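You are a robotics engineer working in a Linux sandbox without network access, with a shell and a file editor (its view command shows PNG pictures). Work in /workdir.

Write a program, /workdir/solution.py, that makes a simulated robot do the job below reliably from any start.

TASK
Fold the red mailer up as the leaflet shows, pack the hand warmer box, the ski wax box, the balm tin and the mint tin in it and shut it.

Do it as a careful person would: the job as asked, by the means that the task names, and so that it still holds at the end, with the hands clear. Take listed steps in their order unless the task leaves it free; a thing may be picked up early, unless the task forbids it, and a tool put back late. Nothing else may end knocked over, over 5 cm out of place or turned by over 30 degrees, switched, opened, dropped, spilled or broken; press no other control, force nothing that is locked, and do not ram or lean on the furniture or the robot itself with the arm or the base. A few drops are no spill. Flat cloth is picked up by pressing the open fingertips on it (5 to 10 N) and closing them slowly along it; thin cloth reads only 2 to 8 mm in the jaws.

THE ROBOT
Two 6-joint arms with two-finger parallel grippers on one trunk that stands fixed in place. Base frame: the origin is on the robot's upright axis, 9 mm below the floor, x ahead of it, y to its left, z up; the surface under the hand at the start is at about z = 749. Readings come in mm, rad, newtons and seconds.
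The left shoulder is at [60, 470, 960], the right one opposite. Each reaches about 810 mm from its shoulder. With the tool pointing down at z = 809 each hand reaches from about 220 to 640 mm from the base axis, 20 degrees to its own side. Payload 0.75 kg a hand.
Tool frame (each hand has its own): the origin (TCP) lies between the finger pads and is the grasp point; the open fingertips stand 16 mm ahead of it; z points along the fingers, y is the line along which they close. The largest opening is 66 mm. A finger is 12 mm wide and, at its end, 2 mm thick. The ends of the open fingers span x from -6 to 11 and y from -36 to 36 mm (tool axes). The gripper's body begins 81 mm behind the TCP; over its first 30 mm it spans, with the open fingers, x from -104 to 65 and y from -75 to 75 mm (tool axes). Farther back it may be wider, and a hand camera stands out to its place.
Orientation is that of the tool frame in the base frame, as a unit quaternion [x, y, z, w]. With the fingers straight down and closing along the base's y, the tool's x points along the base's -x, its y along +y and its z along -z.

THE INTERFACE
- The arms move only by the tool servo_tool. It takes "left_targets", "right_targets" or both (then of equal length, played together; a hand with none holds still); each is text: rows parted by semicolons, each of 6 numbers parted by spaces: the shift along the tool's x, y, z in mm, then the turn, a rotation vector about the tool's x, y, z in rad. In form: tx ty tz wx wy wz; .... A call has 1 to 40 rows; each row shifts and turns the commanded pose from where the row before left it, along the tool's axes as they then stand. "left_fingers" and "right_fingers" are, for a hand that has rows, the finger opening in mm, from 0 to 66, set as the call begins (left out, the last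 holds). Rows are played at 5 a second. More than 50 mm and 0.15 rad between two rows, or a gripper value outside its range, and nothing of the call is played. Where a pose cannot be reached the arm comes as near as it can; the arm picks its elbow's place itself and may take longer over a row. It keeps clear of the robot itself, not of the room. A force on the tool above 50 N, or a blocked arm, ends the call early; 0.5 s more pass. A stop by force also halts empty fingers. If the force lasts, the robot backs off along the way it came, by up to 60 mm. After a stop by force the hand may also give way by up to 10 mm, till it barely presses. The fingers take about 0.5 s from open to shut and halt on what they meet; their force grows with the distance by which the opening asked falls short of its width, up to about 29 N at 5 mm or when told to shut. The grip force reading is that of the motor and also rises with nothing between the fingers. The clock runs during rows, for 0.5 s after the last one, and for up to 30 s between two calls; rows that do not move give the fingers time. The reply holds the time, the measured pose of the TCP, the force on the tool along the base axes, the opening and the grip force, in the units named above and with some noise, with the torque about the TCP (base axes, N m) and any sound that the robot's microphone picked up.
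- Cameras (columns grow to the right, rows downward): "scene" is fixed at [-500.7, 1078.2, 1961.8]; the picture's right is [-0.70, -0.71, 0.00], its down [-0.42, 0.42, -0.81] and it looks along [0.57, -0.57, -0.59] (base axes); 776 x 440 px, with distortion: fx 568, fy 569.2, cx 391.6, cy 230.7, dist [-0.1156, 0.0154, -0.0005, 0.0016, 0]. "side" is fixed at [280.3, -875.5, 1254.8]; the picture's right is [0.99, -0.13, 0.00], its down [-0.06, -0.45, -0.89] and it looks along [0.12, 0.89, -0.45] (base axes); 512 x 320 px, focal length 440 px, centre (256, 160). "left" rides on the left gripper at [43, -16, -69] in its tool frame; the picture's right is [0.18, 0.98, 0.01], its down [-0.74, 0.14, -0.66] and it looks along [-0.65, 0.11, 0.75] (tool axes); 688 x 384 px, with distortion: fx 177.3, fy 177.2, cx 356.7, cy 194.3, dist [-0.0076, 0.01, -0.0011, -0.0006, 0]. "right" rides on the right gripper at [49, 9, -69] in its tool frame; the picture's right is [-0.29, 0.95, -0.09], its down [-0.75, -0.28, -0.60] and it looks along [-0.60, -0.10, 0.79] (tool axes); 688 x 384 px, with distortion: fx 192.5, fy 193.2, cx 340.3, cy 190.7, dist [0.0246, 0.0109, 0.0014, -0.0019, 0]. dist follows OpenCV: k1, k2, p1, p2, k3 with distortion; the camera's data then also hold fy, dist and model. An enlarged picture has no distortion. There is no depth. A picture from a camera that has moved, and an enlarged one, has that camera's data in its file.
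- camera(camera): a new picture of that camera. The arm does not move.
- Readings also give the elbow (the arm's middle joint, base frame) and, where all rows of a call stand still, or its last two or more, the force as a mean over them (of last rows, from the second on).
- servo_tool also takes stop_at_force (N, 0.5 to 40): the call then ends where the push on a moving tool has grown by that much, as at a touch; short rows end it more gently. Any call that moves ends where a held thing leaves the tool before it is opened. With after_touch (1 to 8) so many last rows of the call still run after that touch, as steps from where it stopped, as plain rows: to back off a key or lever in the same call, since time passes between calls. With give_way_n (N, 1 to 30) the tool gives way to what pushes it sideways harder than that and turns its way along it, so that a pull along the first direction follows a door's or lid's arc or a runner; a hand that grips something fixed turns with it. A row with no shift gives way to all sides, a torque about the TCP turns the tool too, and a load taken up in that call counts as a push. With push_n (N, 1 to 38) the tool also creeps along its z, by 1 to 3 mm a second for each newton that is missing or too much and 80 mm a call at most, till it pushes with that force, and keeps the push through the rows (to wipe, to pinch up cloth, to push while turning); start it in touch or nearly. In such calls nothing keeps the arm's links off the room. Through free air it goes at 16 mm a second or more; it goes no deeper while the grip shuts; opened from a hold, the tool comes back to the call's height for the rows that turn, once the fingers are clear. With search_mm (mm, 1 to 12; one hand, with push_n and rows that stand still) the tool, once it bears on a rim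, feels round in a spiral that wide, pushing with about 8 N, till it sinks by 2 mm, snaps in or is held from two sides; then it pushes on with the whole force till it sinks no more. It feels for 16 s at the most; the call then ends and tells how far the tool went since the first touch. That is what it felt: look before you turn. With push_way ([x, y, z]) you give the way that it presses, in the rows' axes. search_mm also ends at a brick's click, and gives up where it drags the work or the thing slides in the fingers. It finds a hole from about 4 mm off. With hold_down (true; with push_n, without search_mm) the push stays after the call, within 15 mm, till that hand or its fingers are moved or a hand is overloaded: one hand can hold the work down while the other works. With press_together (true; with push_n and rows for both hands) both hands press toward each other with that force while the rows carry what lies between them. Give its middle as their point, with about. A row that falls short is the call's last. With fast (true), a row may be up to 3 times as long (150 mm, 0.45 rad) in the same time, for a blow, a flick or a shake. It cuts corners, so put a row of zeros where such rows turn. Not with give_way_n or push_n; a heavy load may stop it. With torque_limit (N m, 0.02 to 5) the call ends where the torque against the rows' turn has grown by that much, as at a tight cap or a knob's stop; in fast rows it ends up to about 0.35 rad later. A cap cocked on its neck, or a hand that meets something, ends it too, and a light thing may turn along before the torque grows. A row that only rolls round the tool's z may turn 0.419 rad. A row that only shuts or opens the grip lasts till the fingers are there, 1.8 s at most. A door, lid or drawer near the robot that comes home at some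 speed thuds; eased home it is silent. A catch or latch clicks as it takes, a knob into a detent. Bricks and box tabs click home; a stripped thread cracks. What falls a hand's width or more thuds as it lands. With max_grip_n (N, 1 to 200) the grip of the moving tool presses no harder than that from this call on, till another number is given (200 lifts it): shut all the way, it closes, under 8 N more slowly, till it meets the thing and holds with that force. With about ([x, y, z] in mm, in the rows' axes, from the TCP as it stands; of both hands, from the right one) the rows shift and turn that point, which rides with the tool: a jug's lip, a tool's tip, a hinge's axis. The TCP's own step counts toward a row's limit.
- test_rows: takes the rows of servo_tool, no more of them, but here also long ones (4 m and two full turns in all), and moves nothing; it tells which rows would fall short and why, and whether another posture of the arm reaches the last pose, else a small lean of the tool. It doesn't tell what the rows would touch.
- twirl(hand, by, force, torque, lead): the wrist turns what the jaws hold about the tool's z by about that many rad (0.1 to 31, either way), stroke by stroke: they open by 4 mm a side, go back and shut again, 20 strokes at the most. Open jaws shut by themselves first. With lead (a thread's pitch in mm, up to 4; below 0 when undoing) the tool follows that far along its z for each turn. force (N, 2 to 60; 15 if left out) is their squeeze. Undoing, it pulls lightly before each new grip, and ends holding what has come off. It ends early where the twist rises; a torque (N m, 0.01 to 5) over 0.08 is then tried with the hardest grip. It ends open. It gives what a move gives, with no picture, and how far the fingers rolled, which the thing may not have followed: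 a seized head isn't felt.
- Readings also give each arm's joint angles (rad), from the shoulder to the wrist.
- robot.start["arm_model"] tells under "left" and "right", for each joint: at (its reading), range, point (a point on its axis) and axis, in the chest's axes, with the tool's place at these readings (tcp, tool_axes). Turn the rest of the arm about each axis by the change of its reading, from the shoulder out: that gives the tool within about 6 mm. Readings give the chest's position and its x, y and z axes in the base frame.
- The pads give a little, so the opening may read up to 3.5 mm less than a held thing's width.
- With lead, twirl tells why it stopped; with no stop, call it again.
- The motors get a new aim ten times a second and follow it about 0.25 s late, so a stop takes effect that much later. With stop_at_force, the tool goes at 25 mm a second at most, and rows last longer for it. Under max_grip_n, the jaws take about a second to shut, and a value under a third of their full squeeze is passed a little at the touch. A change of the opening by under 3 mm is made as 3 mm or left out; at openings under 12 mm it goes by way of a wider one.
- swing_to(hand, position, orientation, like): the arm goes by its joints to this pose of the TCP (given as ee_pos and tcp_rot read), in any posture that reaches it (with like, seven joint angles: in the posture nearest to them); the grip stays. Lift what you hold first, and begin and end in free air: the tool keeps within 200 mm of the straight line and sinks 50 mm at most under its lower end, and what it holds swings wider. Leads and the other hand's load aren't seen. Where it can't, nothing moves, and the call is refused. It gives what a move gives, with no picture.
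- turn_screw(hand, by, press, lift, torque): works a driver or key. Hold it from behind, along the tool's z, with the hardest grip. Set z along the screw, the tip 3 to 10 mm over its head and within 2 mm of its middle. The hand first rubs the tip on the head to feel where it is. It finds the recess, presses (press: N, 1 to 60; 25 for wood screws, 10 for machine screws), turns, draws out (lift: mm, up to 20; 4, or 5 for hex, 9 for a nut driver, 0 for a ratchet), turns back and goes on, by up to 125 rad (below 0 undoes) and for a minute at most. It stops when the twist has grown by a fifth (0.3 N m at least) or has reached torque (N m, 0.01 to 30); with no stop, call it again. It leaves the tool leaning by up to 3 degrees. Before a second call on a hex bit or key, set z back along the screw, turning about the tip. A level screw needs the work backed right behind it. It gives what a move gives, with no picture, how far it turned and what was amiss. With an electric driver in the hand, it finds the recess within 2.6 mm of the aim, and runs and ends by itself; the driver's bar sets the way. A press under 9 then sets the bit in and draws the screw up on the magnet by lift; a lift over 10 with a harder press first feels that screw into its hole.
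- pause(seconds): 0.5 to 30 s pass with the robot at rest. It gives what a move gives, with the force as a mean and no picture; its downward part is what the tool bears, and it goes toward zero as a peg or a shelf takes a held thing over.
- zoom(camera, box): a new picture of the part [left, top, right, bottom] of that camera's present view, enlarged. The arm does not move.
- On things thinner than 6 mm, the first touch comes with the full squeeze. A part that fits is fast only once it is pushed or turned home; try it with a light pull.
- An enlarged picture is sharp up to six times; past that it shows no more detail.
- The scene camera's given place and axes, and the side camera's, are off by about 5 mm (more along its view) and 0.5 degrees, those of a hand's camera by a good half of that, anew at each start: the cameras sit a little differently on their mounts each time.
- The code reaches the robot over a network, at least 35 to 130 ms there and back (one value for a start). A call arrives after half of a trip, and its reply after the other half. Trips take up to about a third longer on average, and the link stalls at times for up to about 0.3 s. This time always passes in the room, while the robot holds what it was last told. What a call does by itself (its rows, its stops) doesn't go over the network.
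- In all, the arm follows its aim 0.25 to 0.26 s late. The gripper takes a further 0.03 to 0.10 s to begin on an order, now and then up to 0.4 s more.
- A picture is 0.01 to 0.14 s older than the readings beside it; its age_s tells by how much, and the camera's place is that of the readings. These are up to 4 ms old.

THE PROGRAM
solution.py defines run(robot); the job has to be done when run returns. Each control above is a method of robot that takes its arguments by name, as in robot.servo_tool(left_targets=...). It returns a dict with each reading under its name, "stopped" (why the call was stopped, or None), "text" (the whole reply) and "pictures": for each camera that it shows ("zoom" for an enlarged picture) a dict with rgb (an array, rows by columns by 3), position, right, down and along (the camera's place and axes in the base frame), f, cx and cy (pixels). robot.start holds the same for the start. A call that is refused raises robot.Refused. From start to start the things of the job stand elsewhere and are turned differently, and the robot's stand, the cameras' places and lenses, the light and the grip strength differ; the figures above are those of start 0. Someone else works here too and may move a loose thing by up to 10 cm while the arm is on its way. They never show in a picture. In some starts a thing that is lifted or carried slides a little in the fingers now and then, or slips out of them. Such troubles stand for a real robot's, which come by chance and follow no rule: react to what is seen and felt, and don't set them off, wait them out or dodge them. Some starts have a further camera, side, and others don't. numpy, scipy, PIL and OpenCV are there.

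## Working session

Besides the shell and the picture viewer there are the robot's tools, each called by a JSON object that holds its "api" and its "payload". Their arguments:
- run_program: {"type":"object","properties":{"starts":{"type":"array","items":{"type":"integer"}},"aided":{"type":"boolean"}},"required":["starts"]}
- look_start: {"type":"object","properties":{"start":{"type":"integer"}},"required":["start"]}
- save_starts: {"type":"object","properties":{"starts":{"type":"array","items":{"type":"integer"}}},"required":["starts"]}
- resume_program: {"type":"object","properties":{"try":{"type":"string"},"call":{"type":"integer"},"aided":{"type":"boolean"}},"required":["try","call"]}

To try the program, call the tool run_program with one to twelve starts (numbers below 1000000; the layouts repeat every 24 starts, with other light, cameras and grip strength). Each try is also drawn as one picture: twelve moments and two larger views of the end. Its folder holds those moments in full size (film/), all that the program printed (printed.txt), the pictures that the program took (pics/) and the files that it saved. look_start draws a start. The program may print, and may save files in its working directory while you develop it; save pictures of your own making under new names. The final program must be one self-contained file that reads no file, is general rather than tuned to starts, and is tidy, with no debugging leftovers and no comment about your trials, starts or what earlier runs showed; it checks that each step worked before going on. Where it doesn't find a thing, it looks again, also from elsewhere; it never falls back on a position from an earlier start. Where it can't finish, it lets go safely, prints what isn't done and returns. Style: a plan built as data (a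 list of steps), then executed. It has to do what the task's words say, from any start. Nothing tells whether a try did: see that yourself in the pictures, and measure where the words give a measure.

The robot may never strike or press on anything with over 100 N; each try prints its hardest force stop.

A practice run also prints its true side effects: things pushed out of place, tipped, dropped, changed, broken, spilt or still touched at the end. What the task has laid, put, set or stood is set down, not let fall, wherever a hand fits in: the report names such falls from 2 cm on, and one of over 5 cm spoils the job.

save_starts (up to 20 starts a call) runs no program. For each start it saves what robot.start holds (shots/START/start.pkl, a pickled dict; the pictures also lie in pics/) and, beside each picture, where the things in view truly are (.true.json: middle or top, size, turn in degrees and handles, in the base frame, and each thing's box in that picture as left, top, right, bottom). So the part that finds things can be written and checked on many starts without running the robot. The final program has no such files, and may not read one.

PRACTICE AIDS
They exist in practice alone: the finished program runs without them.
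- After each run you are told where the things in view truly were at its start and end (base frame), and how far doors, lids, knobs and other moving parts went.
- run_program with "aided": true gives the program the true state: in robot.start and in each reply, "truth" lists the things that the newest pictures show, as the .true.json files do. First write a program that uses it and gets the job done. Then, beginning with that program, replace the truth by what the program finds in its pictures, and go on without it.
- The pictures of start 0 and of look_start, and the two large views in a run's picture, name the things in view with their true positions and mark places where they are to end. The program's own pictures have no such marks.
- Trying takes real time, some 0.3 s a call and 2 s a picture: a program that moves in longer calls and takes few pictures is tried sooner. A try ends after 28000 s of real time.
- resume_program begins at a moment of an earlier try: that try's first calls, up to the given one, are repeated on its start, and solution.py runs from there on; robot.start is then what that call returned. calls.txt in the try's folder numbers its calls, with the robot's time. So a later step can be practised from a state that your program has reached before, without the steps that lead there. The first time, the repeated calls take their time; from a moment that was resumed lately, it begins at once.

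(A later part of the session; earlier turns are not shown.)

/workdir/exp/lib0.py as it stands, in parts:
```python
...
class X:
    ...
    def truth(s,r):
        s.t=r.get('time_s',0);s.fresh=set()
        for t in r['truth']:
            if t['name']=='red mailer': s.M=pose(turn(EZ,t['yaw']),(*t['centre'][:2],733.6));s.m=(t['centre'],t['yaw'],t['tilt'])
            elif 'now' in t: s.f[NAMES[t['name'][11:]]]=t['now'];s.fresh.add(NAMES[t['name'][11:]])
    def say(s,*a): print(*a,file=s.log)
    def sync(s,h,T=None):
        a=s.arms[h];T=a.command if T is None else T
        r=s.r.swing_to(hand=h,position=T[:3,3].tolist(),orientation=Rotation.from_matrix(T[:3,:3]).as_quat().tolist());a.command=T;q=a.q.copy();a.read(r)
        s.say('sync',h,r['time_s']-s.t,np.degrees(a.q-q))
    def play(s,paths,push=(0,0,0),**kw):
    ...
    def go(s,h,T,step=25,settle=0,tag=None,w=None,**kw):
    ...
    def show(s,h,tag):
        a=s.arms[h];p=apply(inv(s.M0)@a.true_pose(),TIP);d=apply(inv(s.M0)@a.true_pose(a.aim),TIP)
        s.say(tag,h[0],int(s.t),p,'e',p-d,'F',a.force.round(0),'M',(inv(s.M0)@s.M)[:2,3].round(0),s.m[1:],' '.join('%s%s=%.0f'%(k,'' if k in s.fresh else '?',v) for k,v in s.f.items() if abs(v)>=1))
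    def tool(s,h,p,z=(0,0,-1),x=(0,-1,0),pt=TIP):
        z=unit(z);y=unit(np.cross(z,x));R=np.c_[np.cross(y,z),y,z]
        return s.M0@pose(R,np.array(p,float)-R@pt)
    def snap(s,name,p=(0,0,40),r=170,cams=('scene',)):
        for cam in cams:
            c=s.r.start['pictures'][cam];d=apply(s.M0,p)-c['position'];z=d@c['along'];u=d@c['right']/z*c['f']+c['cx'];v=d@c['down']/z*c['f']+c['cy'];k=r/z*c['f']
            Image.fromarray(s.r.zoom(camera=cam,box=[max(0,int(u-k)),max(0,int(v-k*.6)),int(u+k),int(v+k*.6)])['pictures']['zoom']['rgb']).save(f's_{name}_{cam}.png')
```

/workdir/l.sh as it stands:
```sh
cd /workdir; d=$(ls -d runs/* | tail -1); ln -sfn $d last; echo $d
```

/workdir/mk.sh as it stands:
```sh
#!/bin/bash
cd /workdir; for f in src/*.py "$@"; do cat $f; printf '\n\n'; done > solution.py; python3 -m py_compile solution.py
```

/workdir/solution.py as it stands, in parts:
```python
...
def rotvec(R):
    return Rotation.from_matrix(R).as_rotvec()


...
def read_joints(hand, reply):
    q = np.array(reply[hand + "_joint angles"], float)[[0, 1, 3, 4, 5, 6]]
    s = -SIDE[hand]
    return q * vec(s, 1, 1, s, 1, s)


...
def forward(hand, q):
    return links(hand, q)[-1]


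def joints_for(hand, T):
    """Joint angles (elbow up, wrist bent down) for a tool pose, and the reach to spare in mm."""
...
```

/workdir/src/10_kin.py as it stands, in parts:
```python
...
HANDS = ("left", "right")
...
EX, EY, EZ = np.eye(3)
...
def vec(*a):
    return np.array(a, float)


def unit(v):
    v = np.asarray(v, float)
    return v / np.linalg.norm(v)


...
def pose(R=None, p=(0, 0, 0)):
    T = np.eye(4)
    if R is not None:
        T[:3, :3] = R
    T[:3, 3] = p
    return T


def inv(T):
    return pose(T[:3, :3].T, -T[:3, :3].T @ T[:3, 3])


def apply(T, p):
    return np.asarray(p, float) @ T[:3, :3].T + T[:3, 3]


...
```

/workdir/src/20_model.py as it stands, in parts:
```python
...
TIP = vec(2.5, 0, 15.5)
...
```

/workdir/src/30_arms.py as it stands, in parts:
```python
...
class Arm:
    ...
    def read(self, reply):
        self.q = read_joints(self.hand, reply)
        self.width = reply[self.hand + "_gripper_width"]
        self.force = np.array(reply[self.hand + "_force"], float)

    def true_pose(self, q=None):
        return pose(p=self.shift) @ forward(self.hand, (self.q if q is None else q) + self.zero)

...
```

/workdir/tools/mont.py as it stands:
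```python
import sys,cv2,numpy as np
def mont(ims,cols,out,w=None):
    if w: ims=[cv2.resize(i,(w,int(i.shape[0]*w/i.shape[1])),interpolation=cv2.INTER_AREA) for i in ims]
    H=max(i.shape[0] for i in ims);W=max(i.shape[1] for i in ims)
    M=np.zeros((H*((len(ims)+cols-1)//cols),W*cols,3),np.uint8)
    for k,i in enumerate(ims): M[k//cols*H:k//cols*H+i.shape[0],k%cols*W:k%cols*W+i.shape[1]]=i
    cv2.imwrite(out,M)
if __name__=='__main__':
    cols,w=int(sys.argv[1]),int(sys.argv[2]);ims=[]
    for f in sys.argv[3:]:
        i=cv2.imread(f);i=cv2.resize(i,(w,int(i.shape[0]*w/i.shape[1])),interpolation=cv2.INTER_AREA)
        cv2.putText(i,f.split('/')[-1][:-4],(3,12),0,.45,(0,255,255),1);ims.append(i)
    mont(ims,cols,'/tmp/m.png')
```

{"api": "run_program", "payload": {"starts": [14], "aided": true}}

```text
start 14: the program ran to its end; ended at 46 s after 30 calls; force stops 0; side effects: post box is still touched; post box left roll is still touched; post box left inner is still touched; picture: runs/011_start14/film.png
truly, at the start (base frame, mm): red mailer middle [357.0, 6.0, 735.0], turned -93.0 degrees; hand warmer box middle [453.0, -316.0, 741.0], turned -24.0 degrees; red mailer inside top [361.0, 6.0, 736.0], turned -93.0 degrees; ski wax box middle [340.0, -300.0, 742.0], turned 87.0 degrees; balm tin middle [326.0, 293.0, 742.0], turned -116.0 degrees; mint tin middle [445.0, 304.0, 742.0], turned -64.0 degrees; red mailer left wall top middle [364.0, 161.0, 735.0], turned to -0.0 degrees (shut 90.0, open 0.0); red mailer left outer wall middle [363.0, 128.0, 735.0], turned to -0.0 degrees (shut 90.0, open 0.0); red mailer left inner wall middle [366.0, 192.0, 735.0], turned to -0.0 degrees (shut 90.0, open 0.0); red mailer left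 back ear middle [441.0, 115.0, 735.0], turned to 0.0 degrees (shut 90.0, open 0.0); red mailer left front ear middle [283.0, 122.0, 735.0], turned to -0.0 degrees (shut 90.0, open 0.0); red mailer left lid wing middle [521.0, 102.0, 735.0], turned to 0.0 degrees (shut 90.0, open 0.0); red mailer back wall middle [438.0, 2.0, 735.0], turned to -0.0 degrees (shut 90.0, open 0.0); red mailer front wall middle [277.0, 10.0, 735.0], turned to 0.0 degrees (shut 90.0, open 0.0); red mailer lid middle [516.0, -1.0, 735.0], turned to -0.0 degrees (shut 90.0, open 0.0); red mailer right front ear middle [273.0, -103.0, 735.0], turned to -0.0 degrees (shut 90.0, open 0.0)
truly, at the end (base frame, mm): red mailer middle [406.0, -31.0, 735.0], turned -92.0 degrees; hand warmer box middle [453.0, -316.0, 741.0], turned -24.0 degrees; red mailer inside top [410.0, -31.0, 736.0], turned -92.0 degrees; ski wax box middle [340.0, -300.0, 742.0], turned 87.0 degrees; balm tin middle [326.0, 293.0, 742.0], turned -116.0 degrees; mint tin middle [445.0, 304.0, 742.0], turned -64.0 degrees; red mailer left outer wall middle [410.0, 92.0, 735.0], turned to -0.0 degrees (shut 90.0, open 0.0); red mailer left wall top middle [411.0, 124.0, 735.0], turned to -0.2 degrees (shut 90.0, open 0.0); red mailer left inner wall middle [412.0, 155.0, 735.0], turned to 0.5 degrees (shut 90.0, open 0.0); red mailer front wall middle [326.0, -28.0, 735.0], turned to 1.3 degrees (shut 90.0, open 0.0); red mailer left front ear middle [331.0, 84.0, 735.0], turned to 0.0 degrees (shut 90.0, open 0.0); red mailer left back ear middle [489.0, 79.0, 735.0], turned to 0.0 degrees (shut 90.0, open 0.0); red mailer right front ear middle [323.0, -140.0, 735.0], turned to 0.0 degrees (shut 90.0, open 0.0); red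 mailer right outer wall middle [401.0, -153.0, 735.0], turned to 0.1 degrees (shut 90.0, open 0.0); red mailer right wall top middle [400.0, -186.0, 735.0], turned to -0.0 degrees (shut 90.0, open 0.0); red mailer back wall middle [486.0, -34.0, 735.0], turned to -0.0 degrees (shut 90.0, open 0.0)
truly, parts that move: red mailer left wall top turns from 90 (shut) to 0 (open) degrees: -0 at the start, -0.2 to -0 on the way, -0.2 at the end; red mailer left outer wall turns from 90 (shut) to 0 (open) degrees: -0 at the start, -0 to -0 on the way, -0 at the end; red mailer left inner wall turns from 90 (shut) to 0 (open) degrees: -0 at the start, -0 to 0.5 on the way, 0.5 at the end; red mailer left back ear turns from 90 (shut) to 0 (open) degrees: 0 at the start, 0 to 0 on the way, 0 at the end; red mailer left front ear turns from 90 (shut) to 0 (open) degrees: -0 at the start, -0 to -0 on the way, 0 at the end; red mailer left lid wing turns from 90 (shut) to 0 (open) degrees: 0 at the start, 0 to 0 on the way, 0 at the end; red mailer back wall turns from 90 (shut) to 0 (open) degrees: -0 at the start, -0 to -0 on the way, -0 at the end; red mailer front wall turns from 90 (shut) to 0 (open) degrees: 0 at the start, 0 to 1.5 on the way, 1.3 at the end
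```

```bash
cd /workdir; ./l.sh; cat last/log.txt; python3 tools/mont.py 3 500 last/s_*.png
```

```text
runs/011_start14
sync left 0.8 [0.  0.2 0.  0.  0.1 0. ]
sync right 1.6 [ 0.   0.3  0.  -0.1  0.   0. ]
drag l 16 [-28.6  42.5   4.4] e [ 1.4 -2.5  0.4] F [-7.  6. 17.] M [35. 46.] (-93.0, 0) 
hold l 23 [-121.    -0.2    4.4] e [-1.  -0.2  0.4] F [-1.  2. 29.] M [3. 3.] (-93.0, 0) 
above r 28 [  26.7 -118.9   24.8] e [ 2.2 -0.9 -2.7] F [ 1.  2. -3.] M [0. 0.] (-93.0, 0) 
dn r 30 [  27.5 -117.5    3. ] e [ 3.   0.5 -0.5] F [-5. -8. 10.] M [0. 0.] (-93.0, 0) 
in r 31 [  26.8 -117.8    3. ] e [ 2.3 -3.8  0.5] F [-11. -14.  18.] M [0. 0.] (-93.0, 0) 
in r 32 [  26.7 -117.5    2.7] e [ 2.2 -7.5  0.3] F [-12.  -8.  14.] M [0. 0.] (-93.0, 0) 
arc0 r 33 [  26.6 -113.7    2.7] e [ 2.  -3.2  0.3] F [-14.  -7.  14.] M [0. 0.] (-93.0, 0) 
arc4 r 34 [  29.6 -108.4    3.8] e [ 5.   1.9 -2.8] F [-4.  2. -5.] M [-0.  3.] (-92.0, 0) 
arc8 r 35 [  29.1 -108.     7. ] e [ 4.6  2.  -3.7] F [-4. -1. -4.] M [-0.  3.] (-92.0, 0) front=2
arc14 r 37 [  28.6 -103.3   14.9] e [ 4.   5.5 -1.9] F [ 0.  0. -4.] M [-0.  3.] (-92.0, 0) front=1
arc20 r 38 [  29.4 -102.4   20. ] e [ 4.8  4.5 -2.7] F [-1. -2. -4.] M [-0.  3.] (-92.0, 0) front=1
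arc30 r 39 [ 31.4 -97.4  29.5] e [ 6.8  5.2 -2.4] F [-1. -2. -4.] M [-0.  3.] (-92.0, 0) front=1
push r 41 [ 27.8 -90.9  26.2] e [ 3.2 -0.9 -3.3] F [-5. -5.  3.] M [-0.  3.] (-92.0, 0) front=1
push r 43 [ 28.7 -81.7  31.1] e [ 4.2 -1.7 -3.4] F [-1. -0. -4.] M [-0.  3.] (-92.0, 0) front=1
push r 44 [ 27.8 -71.4  37.9] e [ 3.3 -1.4 -4.6] F [-2. -1. -4.] M [-0.  3.] (-92.0, 0) front=1
push r 46 [ 29.1 -62.4  45.9] e [ 4.6 -0.4 -4.6] F [-1. -1. -4.] M [-0.  3.] (-92.0, 0) front=1
```

```bash
cd /workdir
python3 - <<'E'
s=open('exp/lib0.py').read()
s=s.replace("p=apply(inv(s.M0)@a.true_pose(),TIP);d=apply(inv(s.M0)@a.true_pose(a.aim),TIP)","p=apply(inv(s.M0)@a.true_pose(),s.pt);d=apply(inv(s.M0)@a.true_pose(a.aim),s.pt)").replace("z=unit(z);y=","s.pt=pt;z=unit(z);y=").replace("s.say('sync'","0 and s.say('sync'")
open('exp/lib0.py','w').write(s)
E
cat > exp/e3.py <<'E'
def run(robot):
    s=X(robot);s.M0=s.M.copy();L,R=HANDS
    s.sync(L);s.sync(R)
    s.go(R,s.tool(R,(170,-50,150),x=(1,0,0)),w=0)
    zl=(.3,.3,-1)
    s.go(L,s.tool(L,(-60,0,30),zl),w=0)
    s.go(L,s.tool(L,(-60,0,4),zl),step=8)
    s.go(L,s.tool(L,(-60,0,4),zl),push=(0,0,-5))
    s.go(L,s.tool(L,(-50,45,4),zl),push=(0,0,-5),step=5)
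    s.go(L,s.tool(L,(-50,45,30),zl))
    s.M0=s.M.copy()
    zl=(.6,0,-1)
    s.go(L,s.tool(L,(-60,10,30),zl,x=(-1,0,0)),w=66)
    s.go(L,s.tool(L,(-60,10,6),zl,x=(-1,0,0)),step=8)
    s.go(L,s.tool(L,(-60,10,6),zl,x=(-1,0,0)),push=(0,0,-18),tag='hold')
    def test(name,hinge,d,Lp,side,angles):
        s.M0=s.M.copy();d=vec(*d,0);hinge=vec(*hinge,0)
        t=math.radians(35);z=d*math.sin(t)-EZ*math.cos(t);x=np.cross(EZ,d)*side
        sg=-np.sign(np.cross(z,x)[2])
        T=lambda r,h: s.tool(R,hinge-d*r+EZ*h,z,x,pt=TIP+(0,sg*33,0))
        s.go(R,T(Lp+6,100),w=66)
        s.go(R,T(Lp+6,15),settle=2)
        s.go(R,T(Lp+6,1),step=3,tag=name+' dn')
        s.go(R,T(Lp,1),push=d*4,step=2,tag='in')
        for h in (3,6): s.go(R,T(Lp,h),push=d*4,step=1,tag='up')
        s.go(R,T(Lp-12,10),step=3,tag='under')
        s.snap(name,hinge,cams=('side',))
        for a in angles:
            if a==0: continue
            P=[T(Lp*.7*math.cos(math.radians(b)),Lp*.7*math.sin(math.radians(b))) for b in np.linspace(15,a,6)]
            if a>50:
                s.go(R,s.tool(R,hinge-d*(Lp+10)+EZ*70,z,x),w=0)
                P=[s.tool(R,hinge-d*(Lp+10)+EZ*9,z,x)]+[s.tool(R,hinge-d*(Lp*.75*math.cos(math.radians(b)))+EZ*Lp*.75*math.sin(math.radians(b)),z,x) for b in np.linspace(15,a,6)]
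            s.go(R,P,step=8,tag='fold%d'%a)
            s.go(R,P[::-1][1:]+[pose(p=s.M0[:3,:3]@(-d*30))@P[0]],step=8,tag='rel')
            if a>80: s.truth(robot.pause(seconds=20));s.show(R,'20s')
        s.go(R,s.tool(R,hinge-d*(Lp+30)+EZ*130,z,x))
    test('ear',(90,75),(-1,0),46.5,1,(35,90,130,155))
    test('front',(60,-51.5),(0,1),57.2,-1,(35,90,120))
    test('inner',(158.1,25),(-1,0),55.1,1,(35,90))
E
./mk.sh exp/lib0.py exp/e3.py
```

```text
(no output)
```

{"api": "run_program", "payload": {"starts": [14], "aided": true}}

```text
start 14: the program crashed; ended at 173 s after 53 calls; force stops 0; side effects: post box is still touched; picture: runs/012_start14/film.png
truly, at the start (base frame, mm): red mailer middle [357.0, 6.0, 735.0], turned -93.0 degrees; hand warmer box middle [453.0, -316.0, 741.0], turned -24.0 degrees; red mailer inside top [361.0, 6.0, 736.0], turned -93.0 degrees; ski wax box middle [340.0, -300.0, 742.0], turned 87.0 degrees; balm tin middle [326.0, 293.0, 742.0], turned -116.0 degrees; mint tin middle [445.0, 304.0, 742.0], turned -64.0 degrees; red mailer left wall top middle [364.0, 161.0, 735.0], turned to -0.0 degrees (shut 90.0, open 0.0); red mailer left outer wall middle [363.0, 128.0, 735.0], turned to -0.0 degrees (shut 90.0, open 0.0); red mailer left inner wall middle [366.0, 192.0, 735.0], turned to -0.0 degrees (shut 90.0, open 0.0); red mailer left back ear middle [441.0, 115.0, 735.0], turned to 0.0 degrees (shut 90.0, open 0.0); red mailer left front ear middle [283.0, 122.0, 735.0], turned to -0.0 degrees (shut 90.0, open 0.0); red mailer left lid wing middle [521.0, 102.0, 735.0], turned to 0.0 degrees (shut 90.0, open 0.0); red mailer back wall middle [438.0, 2.0, 735.0], turned to -0.0 degrees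 (shut 90.0, open 0.0); red mailer front wall middle [277.0, 10.0, 735.0], turned to 0.0 degrees (shut 90.0, open 0.0); red mailer lid middle [516.0, -1.0, 735.0], turned to -0.0 degrees (shut 90.0, open 0.0); red mailer right front ear middle [273.0, -103.0, 735.0], turned to -0.0 degrees (shut 90.0, open 0.0)
truly, at the end (base frame, mm): red mailer middle [411.0, -14.0, 735.0], turned -89.0 degrees; hand warmer box middle [453.0, -316.0, 741.0], turned -24.0 degrees; red mailer inside top [415.0, -14.0, 736.0], turned -89.0 degrees; ski wax box middle [340.0, -300.0, 742.0], turned 87.0 degrees; balm tin middle [326.0, 293.0, 742.0], turned -116.0 degrees; mint tin middle [445.0, 304.0, 742.0], turned -64.0 degrees; red mailer left outer wall middle [410.0, 108.0, 735.0], turned to 0.0 degrees (shut 90.0, open 0.0); red mailer front wall middle [331.0, -15.0, 735.0], turned to 1.3 degrees (shut 90.0, open 0.0); red mailer right front ear middle [334.0, -128.0, 735.0], turned to 0.0 degrees (shut 90.0, open 0.0); red mailer left back ear middle [489.0, 99.0, 735.0], turned to 0.0 degrees (shut 90.0, open 0.0); red mailer left wall top middle [410.0, 140.0, 735.0], turned to -0.0 degrees (shut 90.0, open 0.0); red mailer left front ear middle [331.0, 97.0, 735.0], turned to 0.0 degrees (shut 90.0, open 0.0); red mailer back wall middle [492.0, -13.0, 735.0], turned to 0.0 degrees (shut 90.0, open 0.0); red mailer left inner wall middle [409.0, 172.0, 735.0], turned to -0.0 degrees (shut 90.0, open 0.0); red mailer right outer wall middle [413.0, -137.0, 735.0], turned to 0.1 degrees (shut 90.0, open 0.0); red mailer left lid wing middle [570.0, 91.0, 735.0], turned to 0.0 degrees (shut 90.0, open 0.0)
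truly, parts that move: red mailer left wall top turns from 90 (shut) to 0 (open) degrees: -0 at the start, -0 to -0 on the way, -0 at the end; red mailer left outer wall turns from 90 (shut) to 0 (open) degrees: -0 at the start, -0 to -0 on the way, 0 at the end; red mailer left inner wall turns from 90 (shut) to 0 (open) degrees: -0 at the start, -0 to -0 on the way, -0 at the end; red mailer left back ear turns from 90 (shut) to 0 (open) degrees: 0 at the start, 0 to 0 on the way, 0 at the end; red mailer left front ear turns from 90 (shut) to 0 (open) degrees: -0 at the start, -0 to -0 on the way, 0 at the end; red mailer left lid wing turns from 90 (shut) to 0 (open) degrees: 0 at the start, 0 to 0 on the way, 0 at the end; red mailer back wall turns from 90 (shut) to 0 (open) degrees: -0 at the start, -0 to -0 on the way, 0 at the end; red mailer front wall turns from 90 (shut) to 0 (open) degrees: 0 at the start, 0 to 1.7 on the way, 1.3 at the end
Traceback (most recent call last):
  File "solution.py", line 348, in run
    test('front',(60,-51.5),(0,1),57.2,-1,(35,90,120))
    ~~~~^^^^^^^^^^^^^^^^^^^^^^^^^^^^^^^^^^^^^^^^^^^^^^
  File "solution.py", line 344, in test
    s.go(R,P[::-1][1:]+[pose(p=s.M0[:3,:3]@(-d*30))@P[0]],step=8,tag='rel')
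    ~~~~^^^^^^^^^^^^^^^^^^^^^^^^^^^^^^^^^^^^^^^^^^^^^^^^^^^^^^^^^^^^^^^^^^^
  File "solution.py", line 291, in go
    s.play({h:qs},**kw)
    ~~~~~~^^^^^^^^^^^^^
  File "solution.py", line 280, in play
    if h+' hand out of reach' in r['text']: s.sync(h)
                                            ~~~~~~^^^
  File "solution.py", line 264, in sync
    r=s.r.swing_to(hand=h,position=T[:3,3].tolist(),orientation=Rotation.from_matrix(T[:3,:3]).as_quat().tolist());a.command=T;q=a.q.copy();a.read(r)
Refused: it found no way there; nothing moved
```

```bash
cd /workdir; ./l.sh; cat last/log.txt; python3 tools/mont.py 3 500 last/s_*.png
```

```text
runs/012_start14
hold l 26 [-60.6  10.5   5.8] e [-0.6  0.5 -0.2] F [-1.  1. 25.] M [4. 3.] (-93.0, 0) 
ear dn r 35 [143.7  73.1   1.1] e [ 1.2 -1.9  0.1] F [-6. -5. 10.] M [0. 0.] (-93.0, 0) 
in r 37 [137.5  73.8   0.6] e [ 1.  -1.2 -0.4] F [ -6. -13.  10.] M [0. 0.] (-93.0, 0) 
up r 38 [136.9  73.8   0.8] e [ 0.4 -1.2 -2.2] F [ 2. -7. -2.] M [0. 0.] (-93.0, 0) 
up r 40 [137.4  73.    0.3] e [ 0.9 -2.  -5.7] F [10. -3. -5.] M [0. 0.] (-93.0, 0) 
under r 41 [136.4  76.3   0.6] e [11.9  1.3 -9.4] F [-10. -13.   6.] M [-1.  1.] (-93.0, 0) 
fold35 r 44 [135.3  79.8   5.5] e [ 18.6   4.8 -13.2] F [ -2. -12.  -4.] M [-1.  2.] (-92.0, 0) back ear+=6
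rel r 46 [153.   74.2   2.8] e [ 1.6 -0.8 -5.6] F [ 6.  4. -4.] M [-1.  2.] (-92.0, 0) 
fold90 r 53 [93.3 71.1 27.5] e [ 3.3 -3.9 -7.4] F [-6. -4.  2.] M [-1.  3.] (-92.0, 0) 
rel r 57 [180.1  73.4   5. ] e [ 3.6 -1.6 -4. ] F [ 6.  3. -5.] M [-1.  3.] (-92.0, 0) 
20s r 78 [180.1  73.4   5. ] e [ 3.6 -1.6 -4. ] F [ 6.  3. -5.] M [-1.  3.] (-92.0, 0) 
fold130 r 84 [71.  70.7 19. ] e [ 3.5 -4.3 -7.7] F [-7. -4.  3.] M [-1.  3.] (-92.0, 0) 
rel r 89 [177.4  74.    5.5] e [ 0.9 -1.  -3.5] F [ 5.  3. -4.] M [-1.  3.] (-92.0, 0) 
20s r 109 [177.4  74.    5.5] e [ 0.9 -1.  -3.5] F [ 5.  3. -4.] M [-1.  3.] (-92.0, 0) 
fold155 r 117 [61.2 71.4  7.3] e [ 2.8 -3.6 -7.5] F [-7. -4.  3.] M [-1.  4.] (-91.0, 0) 
rel r 122 [178.8  73.2   3.6] e [ 2.3 -1.8 -5.4] F [ 7.  3. -6.] M [-1.  4.] (-92.0, 0) 
20s r 143 [178.8  73.2   3.6] e [ 2.3 -1.8 -5.4] F [ 7.  3. -6.] M [-1.  4.] (-92.0, 0) 
front dn r 155 [  60.4 -115.2    2.2] e [ 0.4 -0.5  1.2] F [-4. -7. 10.] M [0. 0.] (-92.0, 0) 
in r 157 [  60.3 -112.5    2.1] e [ 0.3 -3.8  1.1] F [-19.  -8.  19.] M [ 0. -1.] (-92.0, 0) 
up r 158 [  65.3 -103.3    2. ] e [ 5.3  5.4 -1. ] F [-4. -1. -4.] M [1. 4.] (-89.0, 0) 
up r 160 [  65.1 -102.9    4.3] e [ 5.1  5.8 -1.7] F [-3. -1. -5.] M [1. 4.] (-89.0, 0) front=2
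under r 161 [ 62.3 -98.3   8.3] e [ 2.3 -1.6 -1.7] F [-2. -1. -3.] M [1. 4.] (-89.0, 0) front=1
fold35 r 164 [ 61.2 -85.8  19.6] e [ 1.2 -1.5 -3.3] F [-0. -1. -4.] M [1. 4.] (-89.0, 0) front=1
rel r 166 [  59.7 -121.6    7.4] e [-0.3 -1.4 -2.9] F [ 2.  6. -4.] M [1. 4.] (-89.0, 0) front=1
TEXT ["right hand out of reach, approached as far as the arm can: row 1 (row 1: the arm would meet the robot's body; short by 7.0 mm and 0.0 rad)"]
fold90 r 168 [ 63.3 -55.5  39.5] e [ 3.3 -4.  -3.4] F [-3. -5.  3.] M [1. 4.] (-89.0, 0) front=1
TEXT ["right hand out of reach, approached as far as the arm can: row 13 (row 13: the arm would meet the robot's body; short by 6.0 mm and 0.0 rad)"]
```

```bash
cd /workdir
cat > exp/e4.py <<'E'
def run(robot):
    s=X(robot);s.M0=s.M.copy();L,R=HANDS
    s.sync(L);s.sync(R)
    s.go(L,s.tool(L,(-130,60,120),(.5,0,-1),x=(0,-1,0)),w=0)
    s.go(R,s.tool(R,(130,60,120),(-.1,0,-1),x=(0,-1,0)),w=0)
    q0={h:joints_for(h,s.arms[h].command)[0] for h in HANDS};out=[]
    def to(d,z=0):
        kw={}
        for h in HANDS:
            a=s.arms[h];T=forward(h,q0[h]+np.radians(d));D=inv(a.command)@T;a.command=T
            kw[h+'_targets']=' '.join('%.6f'%x for x in [*D[:3,3],*rotvec(D[:3,:3])])+';0 0 0 0 0 0'*z
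        r=robot.servo_tool(**kw)
        out.append((np.array(d),{h:(np.degrees(read_joints(h,r)-q0[h]),r[h+'_force'],r[h+'_ft_torque'],np.array(r[h+'_ee_pos'])-forward(h,read_joints(h,r))[:3,3]) for h in HANDS}))
    tri=np.r_[1:7,5:-7:-1,-5:1]/6
    for j,amp in enumerate((1,3.6,1.8,1.5,1.5,1.5)):
        for t in tri: to(np.eye(6)[j]*amp*t)
    rng=np.random.default_rng(0)
    for k in range(24):
        d=rng.normal(size=6)*(1,1.2,1.2,1,1,1)
        to((d+out[-1][0])/2);to(d);to(d,3)
    pickle.dump((q0,out),open('d.pkl','wb'))
E
./mk.sh exp/lib0.py exp/e4.py
cat > /tmp/f5.py <<'E'
import sys
sys.path.insert(0,'/workdir')
from solution import *
q0,out=pickle.load(open('last/d.pkl','rb'))
img=np.full((2*250+480,6*250,3),255,np.uint8)
for r,h in enumerate(HANDS):
    for j,amp in enumerate((1,3.6,1.8,1.5,1.5,1.5)):
        P=[(int(j*250+125+o[0][j]/amp*110),int(r*250+125-o[1][h][0][j]/amp*100)) for o in out[j*24:j*24+24]]
        cv2.line(img,(j*250+15,r*250+225),(j*250+235,r*250+25),(200,200,200))
        cv2.polylines(img,[np.array(P)],False,(255,0,0))
        for p in P: cv2.circle(img,p,2,(0,0,255),-1)
for j in range(6):
    y=540+j*80;cv2.line(img,(0,y),(1500,y),(200,200,200));k=18 if j==1 else 40
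    for h,col in zip(HANDS,((255,0,0),(0,0,255))): cv2.polylines(img,[np.array([(i*7,int(y-(o[1][h][0][j]-o[0][j])*k)) for i,o in enumerate(out)])],False,col)
cv2.imwrite('/tmp/f.png',img)
print(np.std([o[1]['right'][3] for o in out],0),np.abs([out[i+1][1]['right'][0]-out[i][1]['right'][0] for i in range(145,len(out),3)]).max(0))
for i in list(range(24,48,3))+list(range(48,72,3)): print(out[i][0][1:3],out[i][1]['right'][0][1:3],out[i][1]['right'][1:3])
E
```

```text
(no output)
```

{"api": "run_program", "payload": {"starts": [14], "aided": true}}

```text
start 14: the program ran to its end; ended at 201 s after 220 calls; force stops 0; side effects: none; picture: runs/013_start14/film.png
truly, at the start (base frame, mm): red mailer middle [357.0, 6.0, 735.0], turned -93.0 degrees; hand warmer box middle [453.0, -316.0, 741.0], turned -24.0 degrees; red mailer inside top [361.0, 6.0, 736.0], turned -93.0 degrees; ski wax box middle [340.0, -300.0, 742.0], turned 87.0 degrees; balm tin middle [326.0, 293.0, 742.0], turned -116.0 degrees; mint tin middle [445.0, 304.0, 742.0], turned -64.0 degrees; red mailer left wall top middle [364.0, 161.0, 735.0], turned to -0.0 degrees (shut 90.0, open 0.0); red mailer left outer wall middle [363.0, 128.0, 735.0], turned to -0.0 degrees (shut 90.0, open 0.0); red mailer left inner wall middle [366.0, 192.0, 735.0], turned to -0.0 degrees (shut 90.0, open 0.0); red mailer left back ear middle [441.0, 115.0, 735.0], turned to 0.0 degrees (shut 90.0, open 0.0); red mailer left front ear middle [283.0, 122.0, 735.0], turned to -0.0 degrees (shut 90.0, open 0.0); red mailer left lid wing middle [521.0, 102.0, 735.0], turned to 0.0 degrees (shut 90.0, open 0.0); red mailer back wall middle [438.0, 2.0, 735.0], turned to -0.0 degrees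 (shut 90.0, open 0.0); red mailer front wall middle [277.0, 10.0, 735.0], turned to 0.0 degrees (shut 90.0, open 0.0); red mailer lid middle [516.0, -1.0, 735.0], turned to -0.0 degrees (shut 90.0, open 0.0); red mailer right front ear middle [273.0, -103.0, 735.0], turned to -0.0 degrees (shut 90.0, open 0.0)
truly, at the end (base frame, mm): red mailer middle [357.0, 6.0, 735.0], turned -93.0 degrees; hand warmer box middle [453.0, -316.0, 741.0], turned -24.0 degrees; red mailer inside top [361.0, 6.0, 736.0], turned -93.0 degrees; ski wax box middle [340.0, -300.0, 742.0], turned 87.0 degrees; balm tin middle [326.0, 293.0, 742.0], turned -116.0 degrees; mint tin middle [445.0, 304.0, 742.0], turned -64.0 degrees; red mailer left back ear middle [441.0, 115.0, 735.0], turned to 0.0 degrees (shut 90.0, open 0.0); red mailer left outer wall middle [363.0, 128.0, 735.0], turned to -0.0 degrees (shut 90.0, open 0.0); red mailer left wall top middle [364.0, 161.0, 735.0], turned to -0.0 degrees (shut 90.0, open 0.0); red mailer right back ear middle [431.0, -110.0, 735.0], turned to 0.0 degrees (shut 90.0, open 0.0); red mailer left inner wall middle [366.0, 192.0, 735.0], turned to -0.0 degrees (shut 90.0, open 0.0); red mailer right wall top middle [350.0, -149.0, 735.0], turned to -0.0 degrees (shut 90.0, open 0.0); red mailer right outer wall middle [351.0, -116.0, 735.0], turned to -0.0 degrees (shut 90.0, open 0.0); red mailer right inner wall middle [348.0, -180.0, 735.0], turned to -0.0 degrees (shut 90.0, open 0.0); red mailer right lid wing middle [512.0, -104.0, 735.0], turned to 0.0 degrees (shut 90.0, open 0.0); red mailer left lid wing middle [521.0, 102.0, 735.0], turned to 0.0 degrees (shut 90.0, open 0.0)
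truly, parts that move: red mailer left wall top turns from 90 (shut) to 0 (open) degrees: -0 at the start, -0 to -0 on the way, -0 at the end; red mailer left outer wall turns from 90 (shut) to 0 (open) degrees: -0 at the start, -0 to -0 on the way, -0 at the end; red mailer left inner wall turns from 90 (shut) to 0 (open) degrees: -0 at the start, -0 to -0 on the way, -0 at the end; red mailer left back ear turns from 90 (shut) to 0 (open) degrees: 0 at the start, 0 to 0 on the way, 0 at the end; red mailer left front ear turns from 90 (shut) to 0 (open) degrees: -0 at the start, -0 to -0 on the way, -0 at the end; red mailer left lid wing turns from 90 (shut) to 0 (open) degrees: 0 at the start, 0 to 0 on the way, 0 at the end; red mailer back wall turns from 90 (shut) to 0 (open) degrees: -0 at the start, -0 to -0 on the way, -0 at the end; red mailer front wall turns from 90 (shut) to 0 (open) degrees: 0 at the start, 0 to 0 on the way, 0 at the end
```

```bash
cd /workdir; ./l.sh; python3 /tmp/f5.py
```

```text
runs/013_start14
[0.3 0.3 0.3] [0.1 0.1 0.1 0.1 0.1 0.1]
[0.6 0. ] [1.1 0.5] ([-4.8, -4.2, 0.4], [0.12, -0.15, -0.02])
[2.4 0. ] [2.8 0.5] ([-3.3, -2.0, 1.2], [-0.02, 0.03, 0.03])
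[3. 0.] [4.1 0.2] ([0.9, 0.8, 0.2], [-0.04, -0.06, 0.03])
[1.2 0. ] [3.7 0.4] ([4.5, 4.7, -2.9], [0.02, -0.02, -0.01])
[-0.6 -0. ] [2.1 0.4] ([0.8, 0.7, -4.0], [0.15, -0.05, 0.02])
[-2.4 -0. ] [0.3 0.4] ([1.5, 1.6, -3.8], [0.02, 0.06, -0.02])
[-3. -0.] [-1.1  0.4] ([0.1, -0.2, -1.9], [0.14, -0.08, -0.01])
[-1.2 -0. ] [-0.7  0.4] ([-3.3, -3.4, -0.1], [0.07, 0.01, -0.01])
[0.  0.3] [0.7 0.4] ([-2.3, -1.0, -0.1], [0.01, -0.05, 0.0])
[0.  1.2] [0.7 1. ] ([1.6, 1.5, 2.7], [-0.11, 0.17, 0.0])
[0.  1.5] [0.7 2. ] ([0.7, -1.2, 1.2], [0.07, -0.01, -0.04])
[0.  0.6] [0.7 1.3] ([-3.7, -4.0, 0.3], [-0.1, 0.12, 0.03])
[-0.  -0.3] [0.7 0.4] ([-5.0, -5.3, -0.8], [0.07, -0.08, -0.02])
[-0.  -1.2] [ 0.7 -0.8] ([-6.5, -5.8, -0.8], [0.15, -0.1, 0.0])
[-0.  -1.5] [ 0.7 -1.5] ([2.0, 0.7, 2.2], [-0.11, 0.11, 0.02])
[-0.  -0.6] [ 0.7 -0.8] ([1.3, 2.3, 2.5], [-0.12, 0.19, 0.03])
```

View /tmp/f.png

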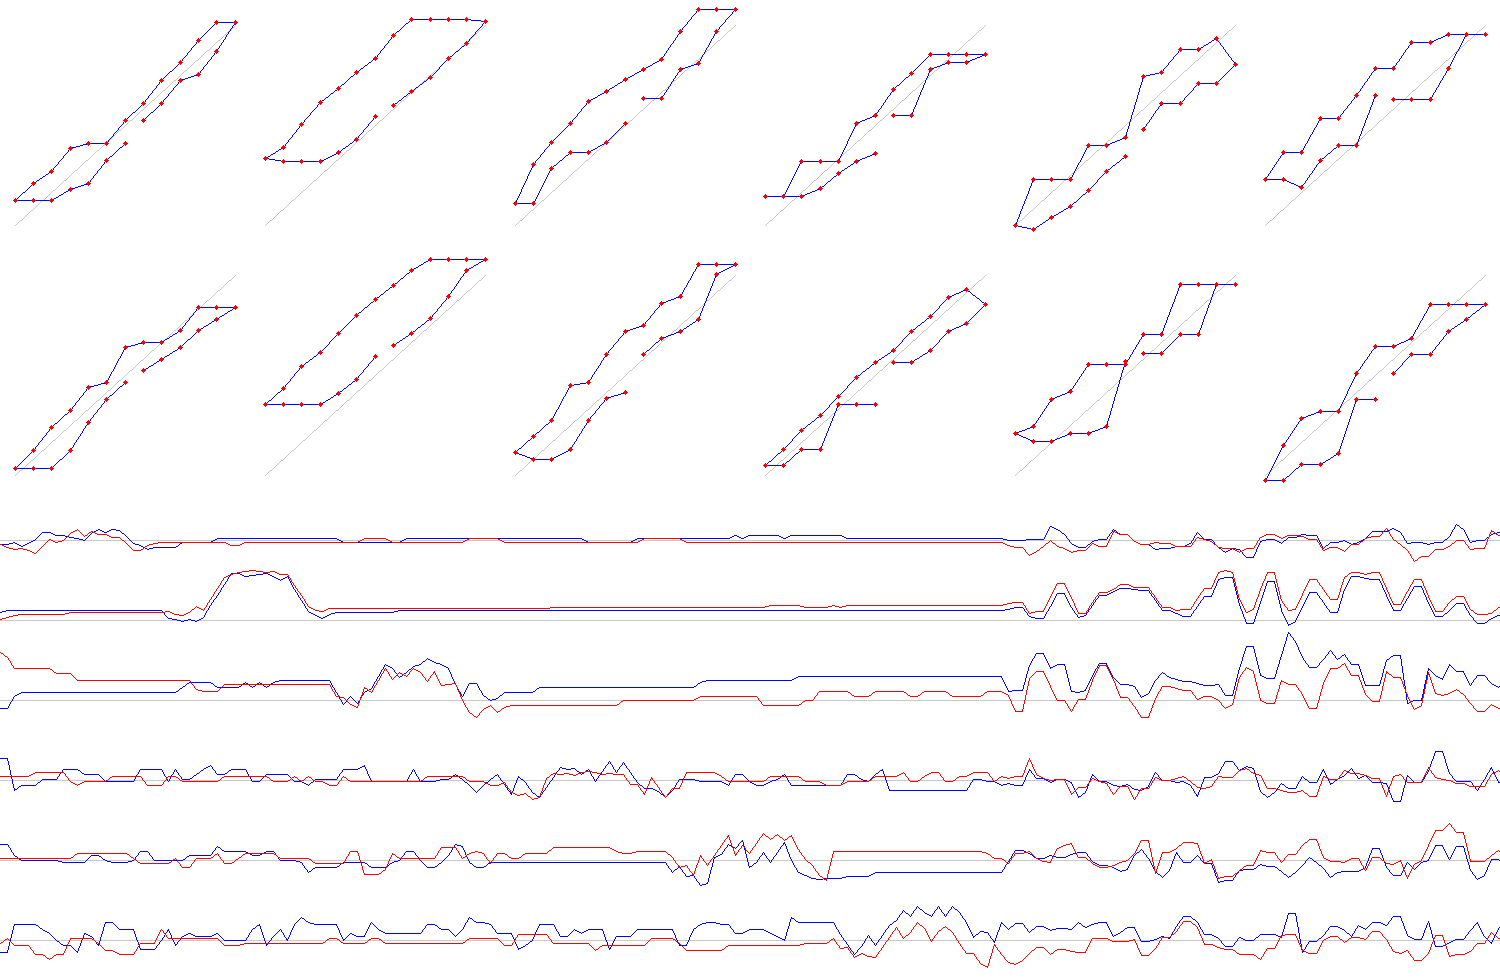

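```bash
cd /workdir; cat > /tmp/f6.py <<'E'
import sys
sys.path.insert(0,'/workdir')
from solution import *
from scipy.optimize import minimize
np.set_printoptions(precision=2)
q0,out=pickle.load(open('runs/013_start14/d.pkl','rb'))
def playfit(c,q):
    def res(b):
        return np.clip(q[:-1],c[1:]+b[0],c[1:]+max(b[0],b[1]))-q[1:]
    e=q-c;r=minimize(lambda b:(res(b)**2).mean(),[np.percentile(e,15),np.percentile(e,85)],method='Nelder-Mead');return np.sqrt(r.fun),r.x
H={'none':lambda R:R,'q3':lambda R:Rotation.from_quat(R.as_quat().round(3)),'q2':lambda R:Rotation.from_quat(R.as_quat().round(2)),'rv2':lambda R:Rotation.from_rotvec(R.as_rotvec().round(2)),'eu2':lambda R:Rotation.from_euler('xyz',R.as_euler('xyz').round(2))}
for h in HANDS:
  Q=np.array([o[1][h][0] for o in out])
  for n,f in H.items():
    for dec in (3,0):
        C=[]
        for o in out:
            T=forward(h,q0[h]+np.radians(o[0]));T=pose(f(Rotation.from_matrix(T[:3,:3])).as_matrix(),T[:3,3].round(dec));C.append(np.degrees(joints_for(h,T)[0]-q0[h]))
        C=np.array(C);r=[playfit(C[:,j],Q[:,j]) for j in range(6)]
        print(h,n,dec,np.array([x[0] for x in r]),np.ravel([x[1] for x in r]) if n=='none' and dec==3 else '')
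h='left'
for i in list(range(0,10))+list(range(122,134)): print(out[i][0],out[i][1][h][0])
E
python3 /tmp/f6.py
```

```text
left none 3 [0.07 0.06 0.13 0.15 0.11 0.19] [-0.14  0.16 -0.    2.43  0.17  0.99 -0.21  0.19 -0.38  0.15  0.05  0.49]
left none 0 [0.06 0.07 0.14 0.14 0.11 0.19] 
left q3 3 [0.06 0.06 0.14 0.15 0.12 0.2 ] 
left q3 0 [0.06 0.07 0.15 0.15 0.12 0.2 ] 
left q2 3 [0.1  0.08 0.18 0.29 0.21 0.27] 
left q2 0 [0.1  0.08 0.19 0.29 0.21 0.27] 
left rv2 3 [0.07 0.08 0.15 0.17 0.17 0.2 ] 
left rv2 0 [0.07 0.08 0.16 0.17 0.17 0.21] 
left eu2 3 [0.07 0.07 0.16 0.22 0.17 0.22] 
left eu2 0 [0.07 0.07 0.17 0.22 0.16 0.22] 
right none 3 [0.06 0.06 0.13 0.1  0.15 0.12] [-0.23  0.09  0.4   2.64 -0.16  0.64 -0.24  0.14 -0.16  0.41 -0.34  0.13]
right none 0 [0.06 0.06 0.13 0.1  0.16 0.12] 
right q3 3 [0.06 0.07 0.13 0.1  0.16 0.12] 
right q3 0 [0.06 0.07 0.13 0.1  0.16 0.12] 
right q2 3 [0.09 0.09 0.2  0.23 0.23 0.22] 
right q2 0 [0.1  0.09 0.2  0.23 0.23 0.22] 
right rv2 3 [0.07 0.07 0.16 0.13 0.19 0.14] 
right rv2 0 [0.07 0.07 0.16 0.13 0.19 0.15] 
right eu2 3 [0.07 0.07 0.16 0.15 0.19 0.17] 
right eu2 0 [0.07 0.07 0.17 0.15 0.19 0.18] 
[0.17 0.   0.   0.   0.   0.  ] [ 0.05  0.4  -0.2   0.54  0.39 -0.3 ]
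[0.33 0.   0.   0.   0.   0.  ] [ 0.22  0.52 -0.2   0.54  0.39 -0.3 ]
[0.5 0.  0.  0.  0.  0. ] [ 0.45  0.52  0.08 -0.26  0.1   0.38]
[0.67 0.   0.   0.   0.   0.  ] [ 0.51  0.52  0.2  -0.15 -0.01  0.38]
[0.83 0.   0.   0.   0.   0.  ] [ 0.73  0.52  0.2  -0.15 -0.01  0.38]
[1. 0. 0. 0. 0. 0.] [ 1.02  0.52  0.2  -0.15 -0.01  0.38]
[0.83 0.   0.   0.   0.   0.  ] [ 1.02  0.52  0.2   0.02 -0.01  0.27]
[0.67 0.   0.   0.   0.   0.  ] [ 0.85  0.52  0.2   0.02 -0.01  0.15]
[0.5 0.  0.  0.  0.  0. ] [ 0.62  0.52  0.2   0.02 -0.01 -0.02]
[0.33 0.   0.   0.   0.   0.  ] [ 0.45  0.52  0.2   0.25 -0.07 -0.13]
[0.   0.   0.   0.   0.   0.75] [ 0.05  0.52  0.6   0.14 -0.41  0.38]
[0. 0. 0. 0. 0. 1.] [ 0.05  0.52  0.6   0.02 -0.41  0.84]
[0.   0.   0.   0.   0.   1.25] [ 0.05  0.52  0.6  -0.03 -0.41  1.36]
[0.  0.  0.  0.  0.  1.5] [ 0.05  0.52  0.6   0.14 -0.3   1.36]
[0.   0.   0.   0.   0.   1.25] [ 0.05  0.52  0.6   0.25 -0.3   1.36]
[0. 0. 0. 0. 0. 1.] [ 0.05  0.52  0.6  -0.26 -0.3   1.36]
[0.   0.   0.   0.   0.   0.75] [ 0.05  0.52  0.6  -0.26 -0.3   1.24]
[0.  0.  0.  0.  0.  0.5] [ 0.05  0.52  0.6  -0.26 -0.3   1.24]
[0.   0.   0.   0.   0.   0.25] [ 0.05  0.52  0.6  -0.26 -0.3   0.84]
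[0. 0. 0. 0. 0. 0.] [ 0.05  0.52  0.6  -0.26 -0.3   0.84]
[-0.   -0.   -0.   -0.   -0.   -0.25] [ 0.05  0.52  0.6  -0.26 -0.3   0.44]
[-0.  -0.  -0.  -0.  -0.  -0.5] [ 0.05  0.52  0.6  -0.26 -0.3   0.1 ]
```

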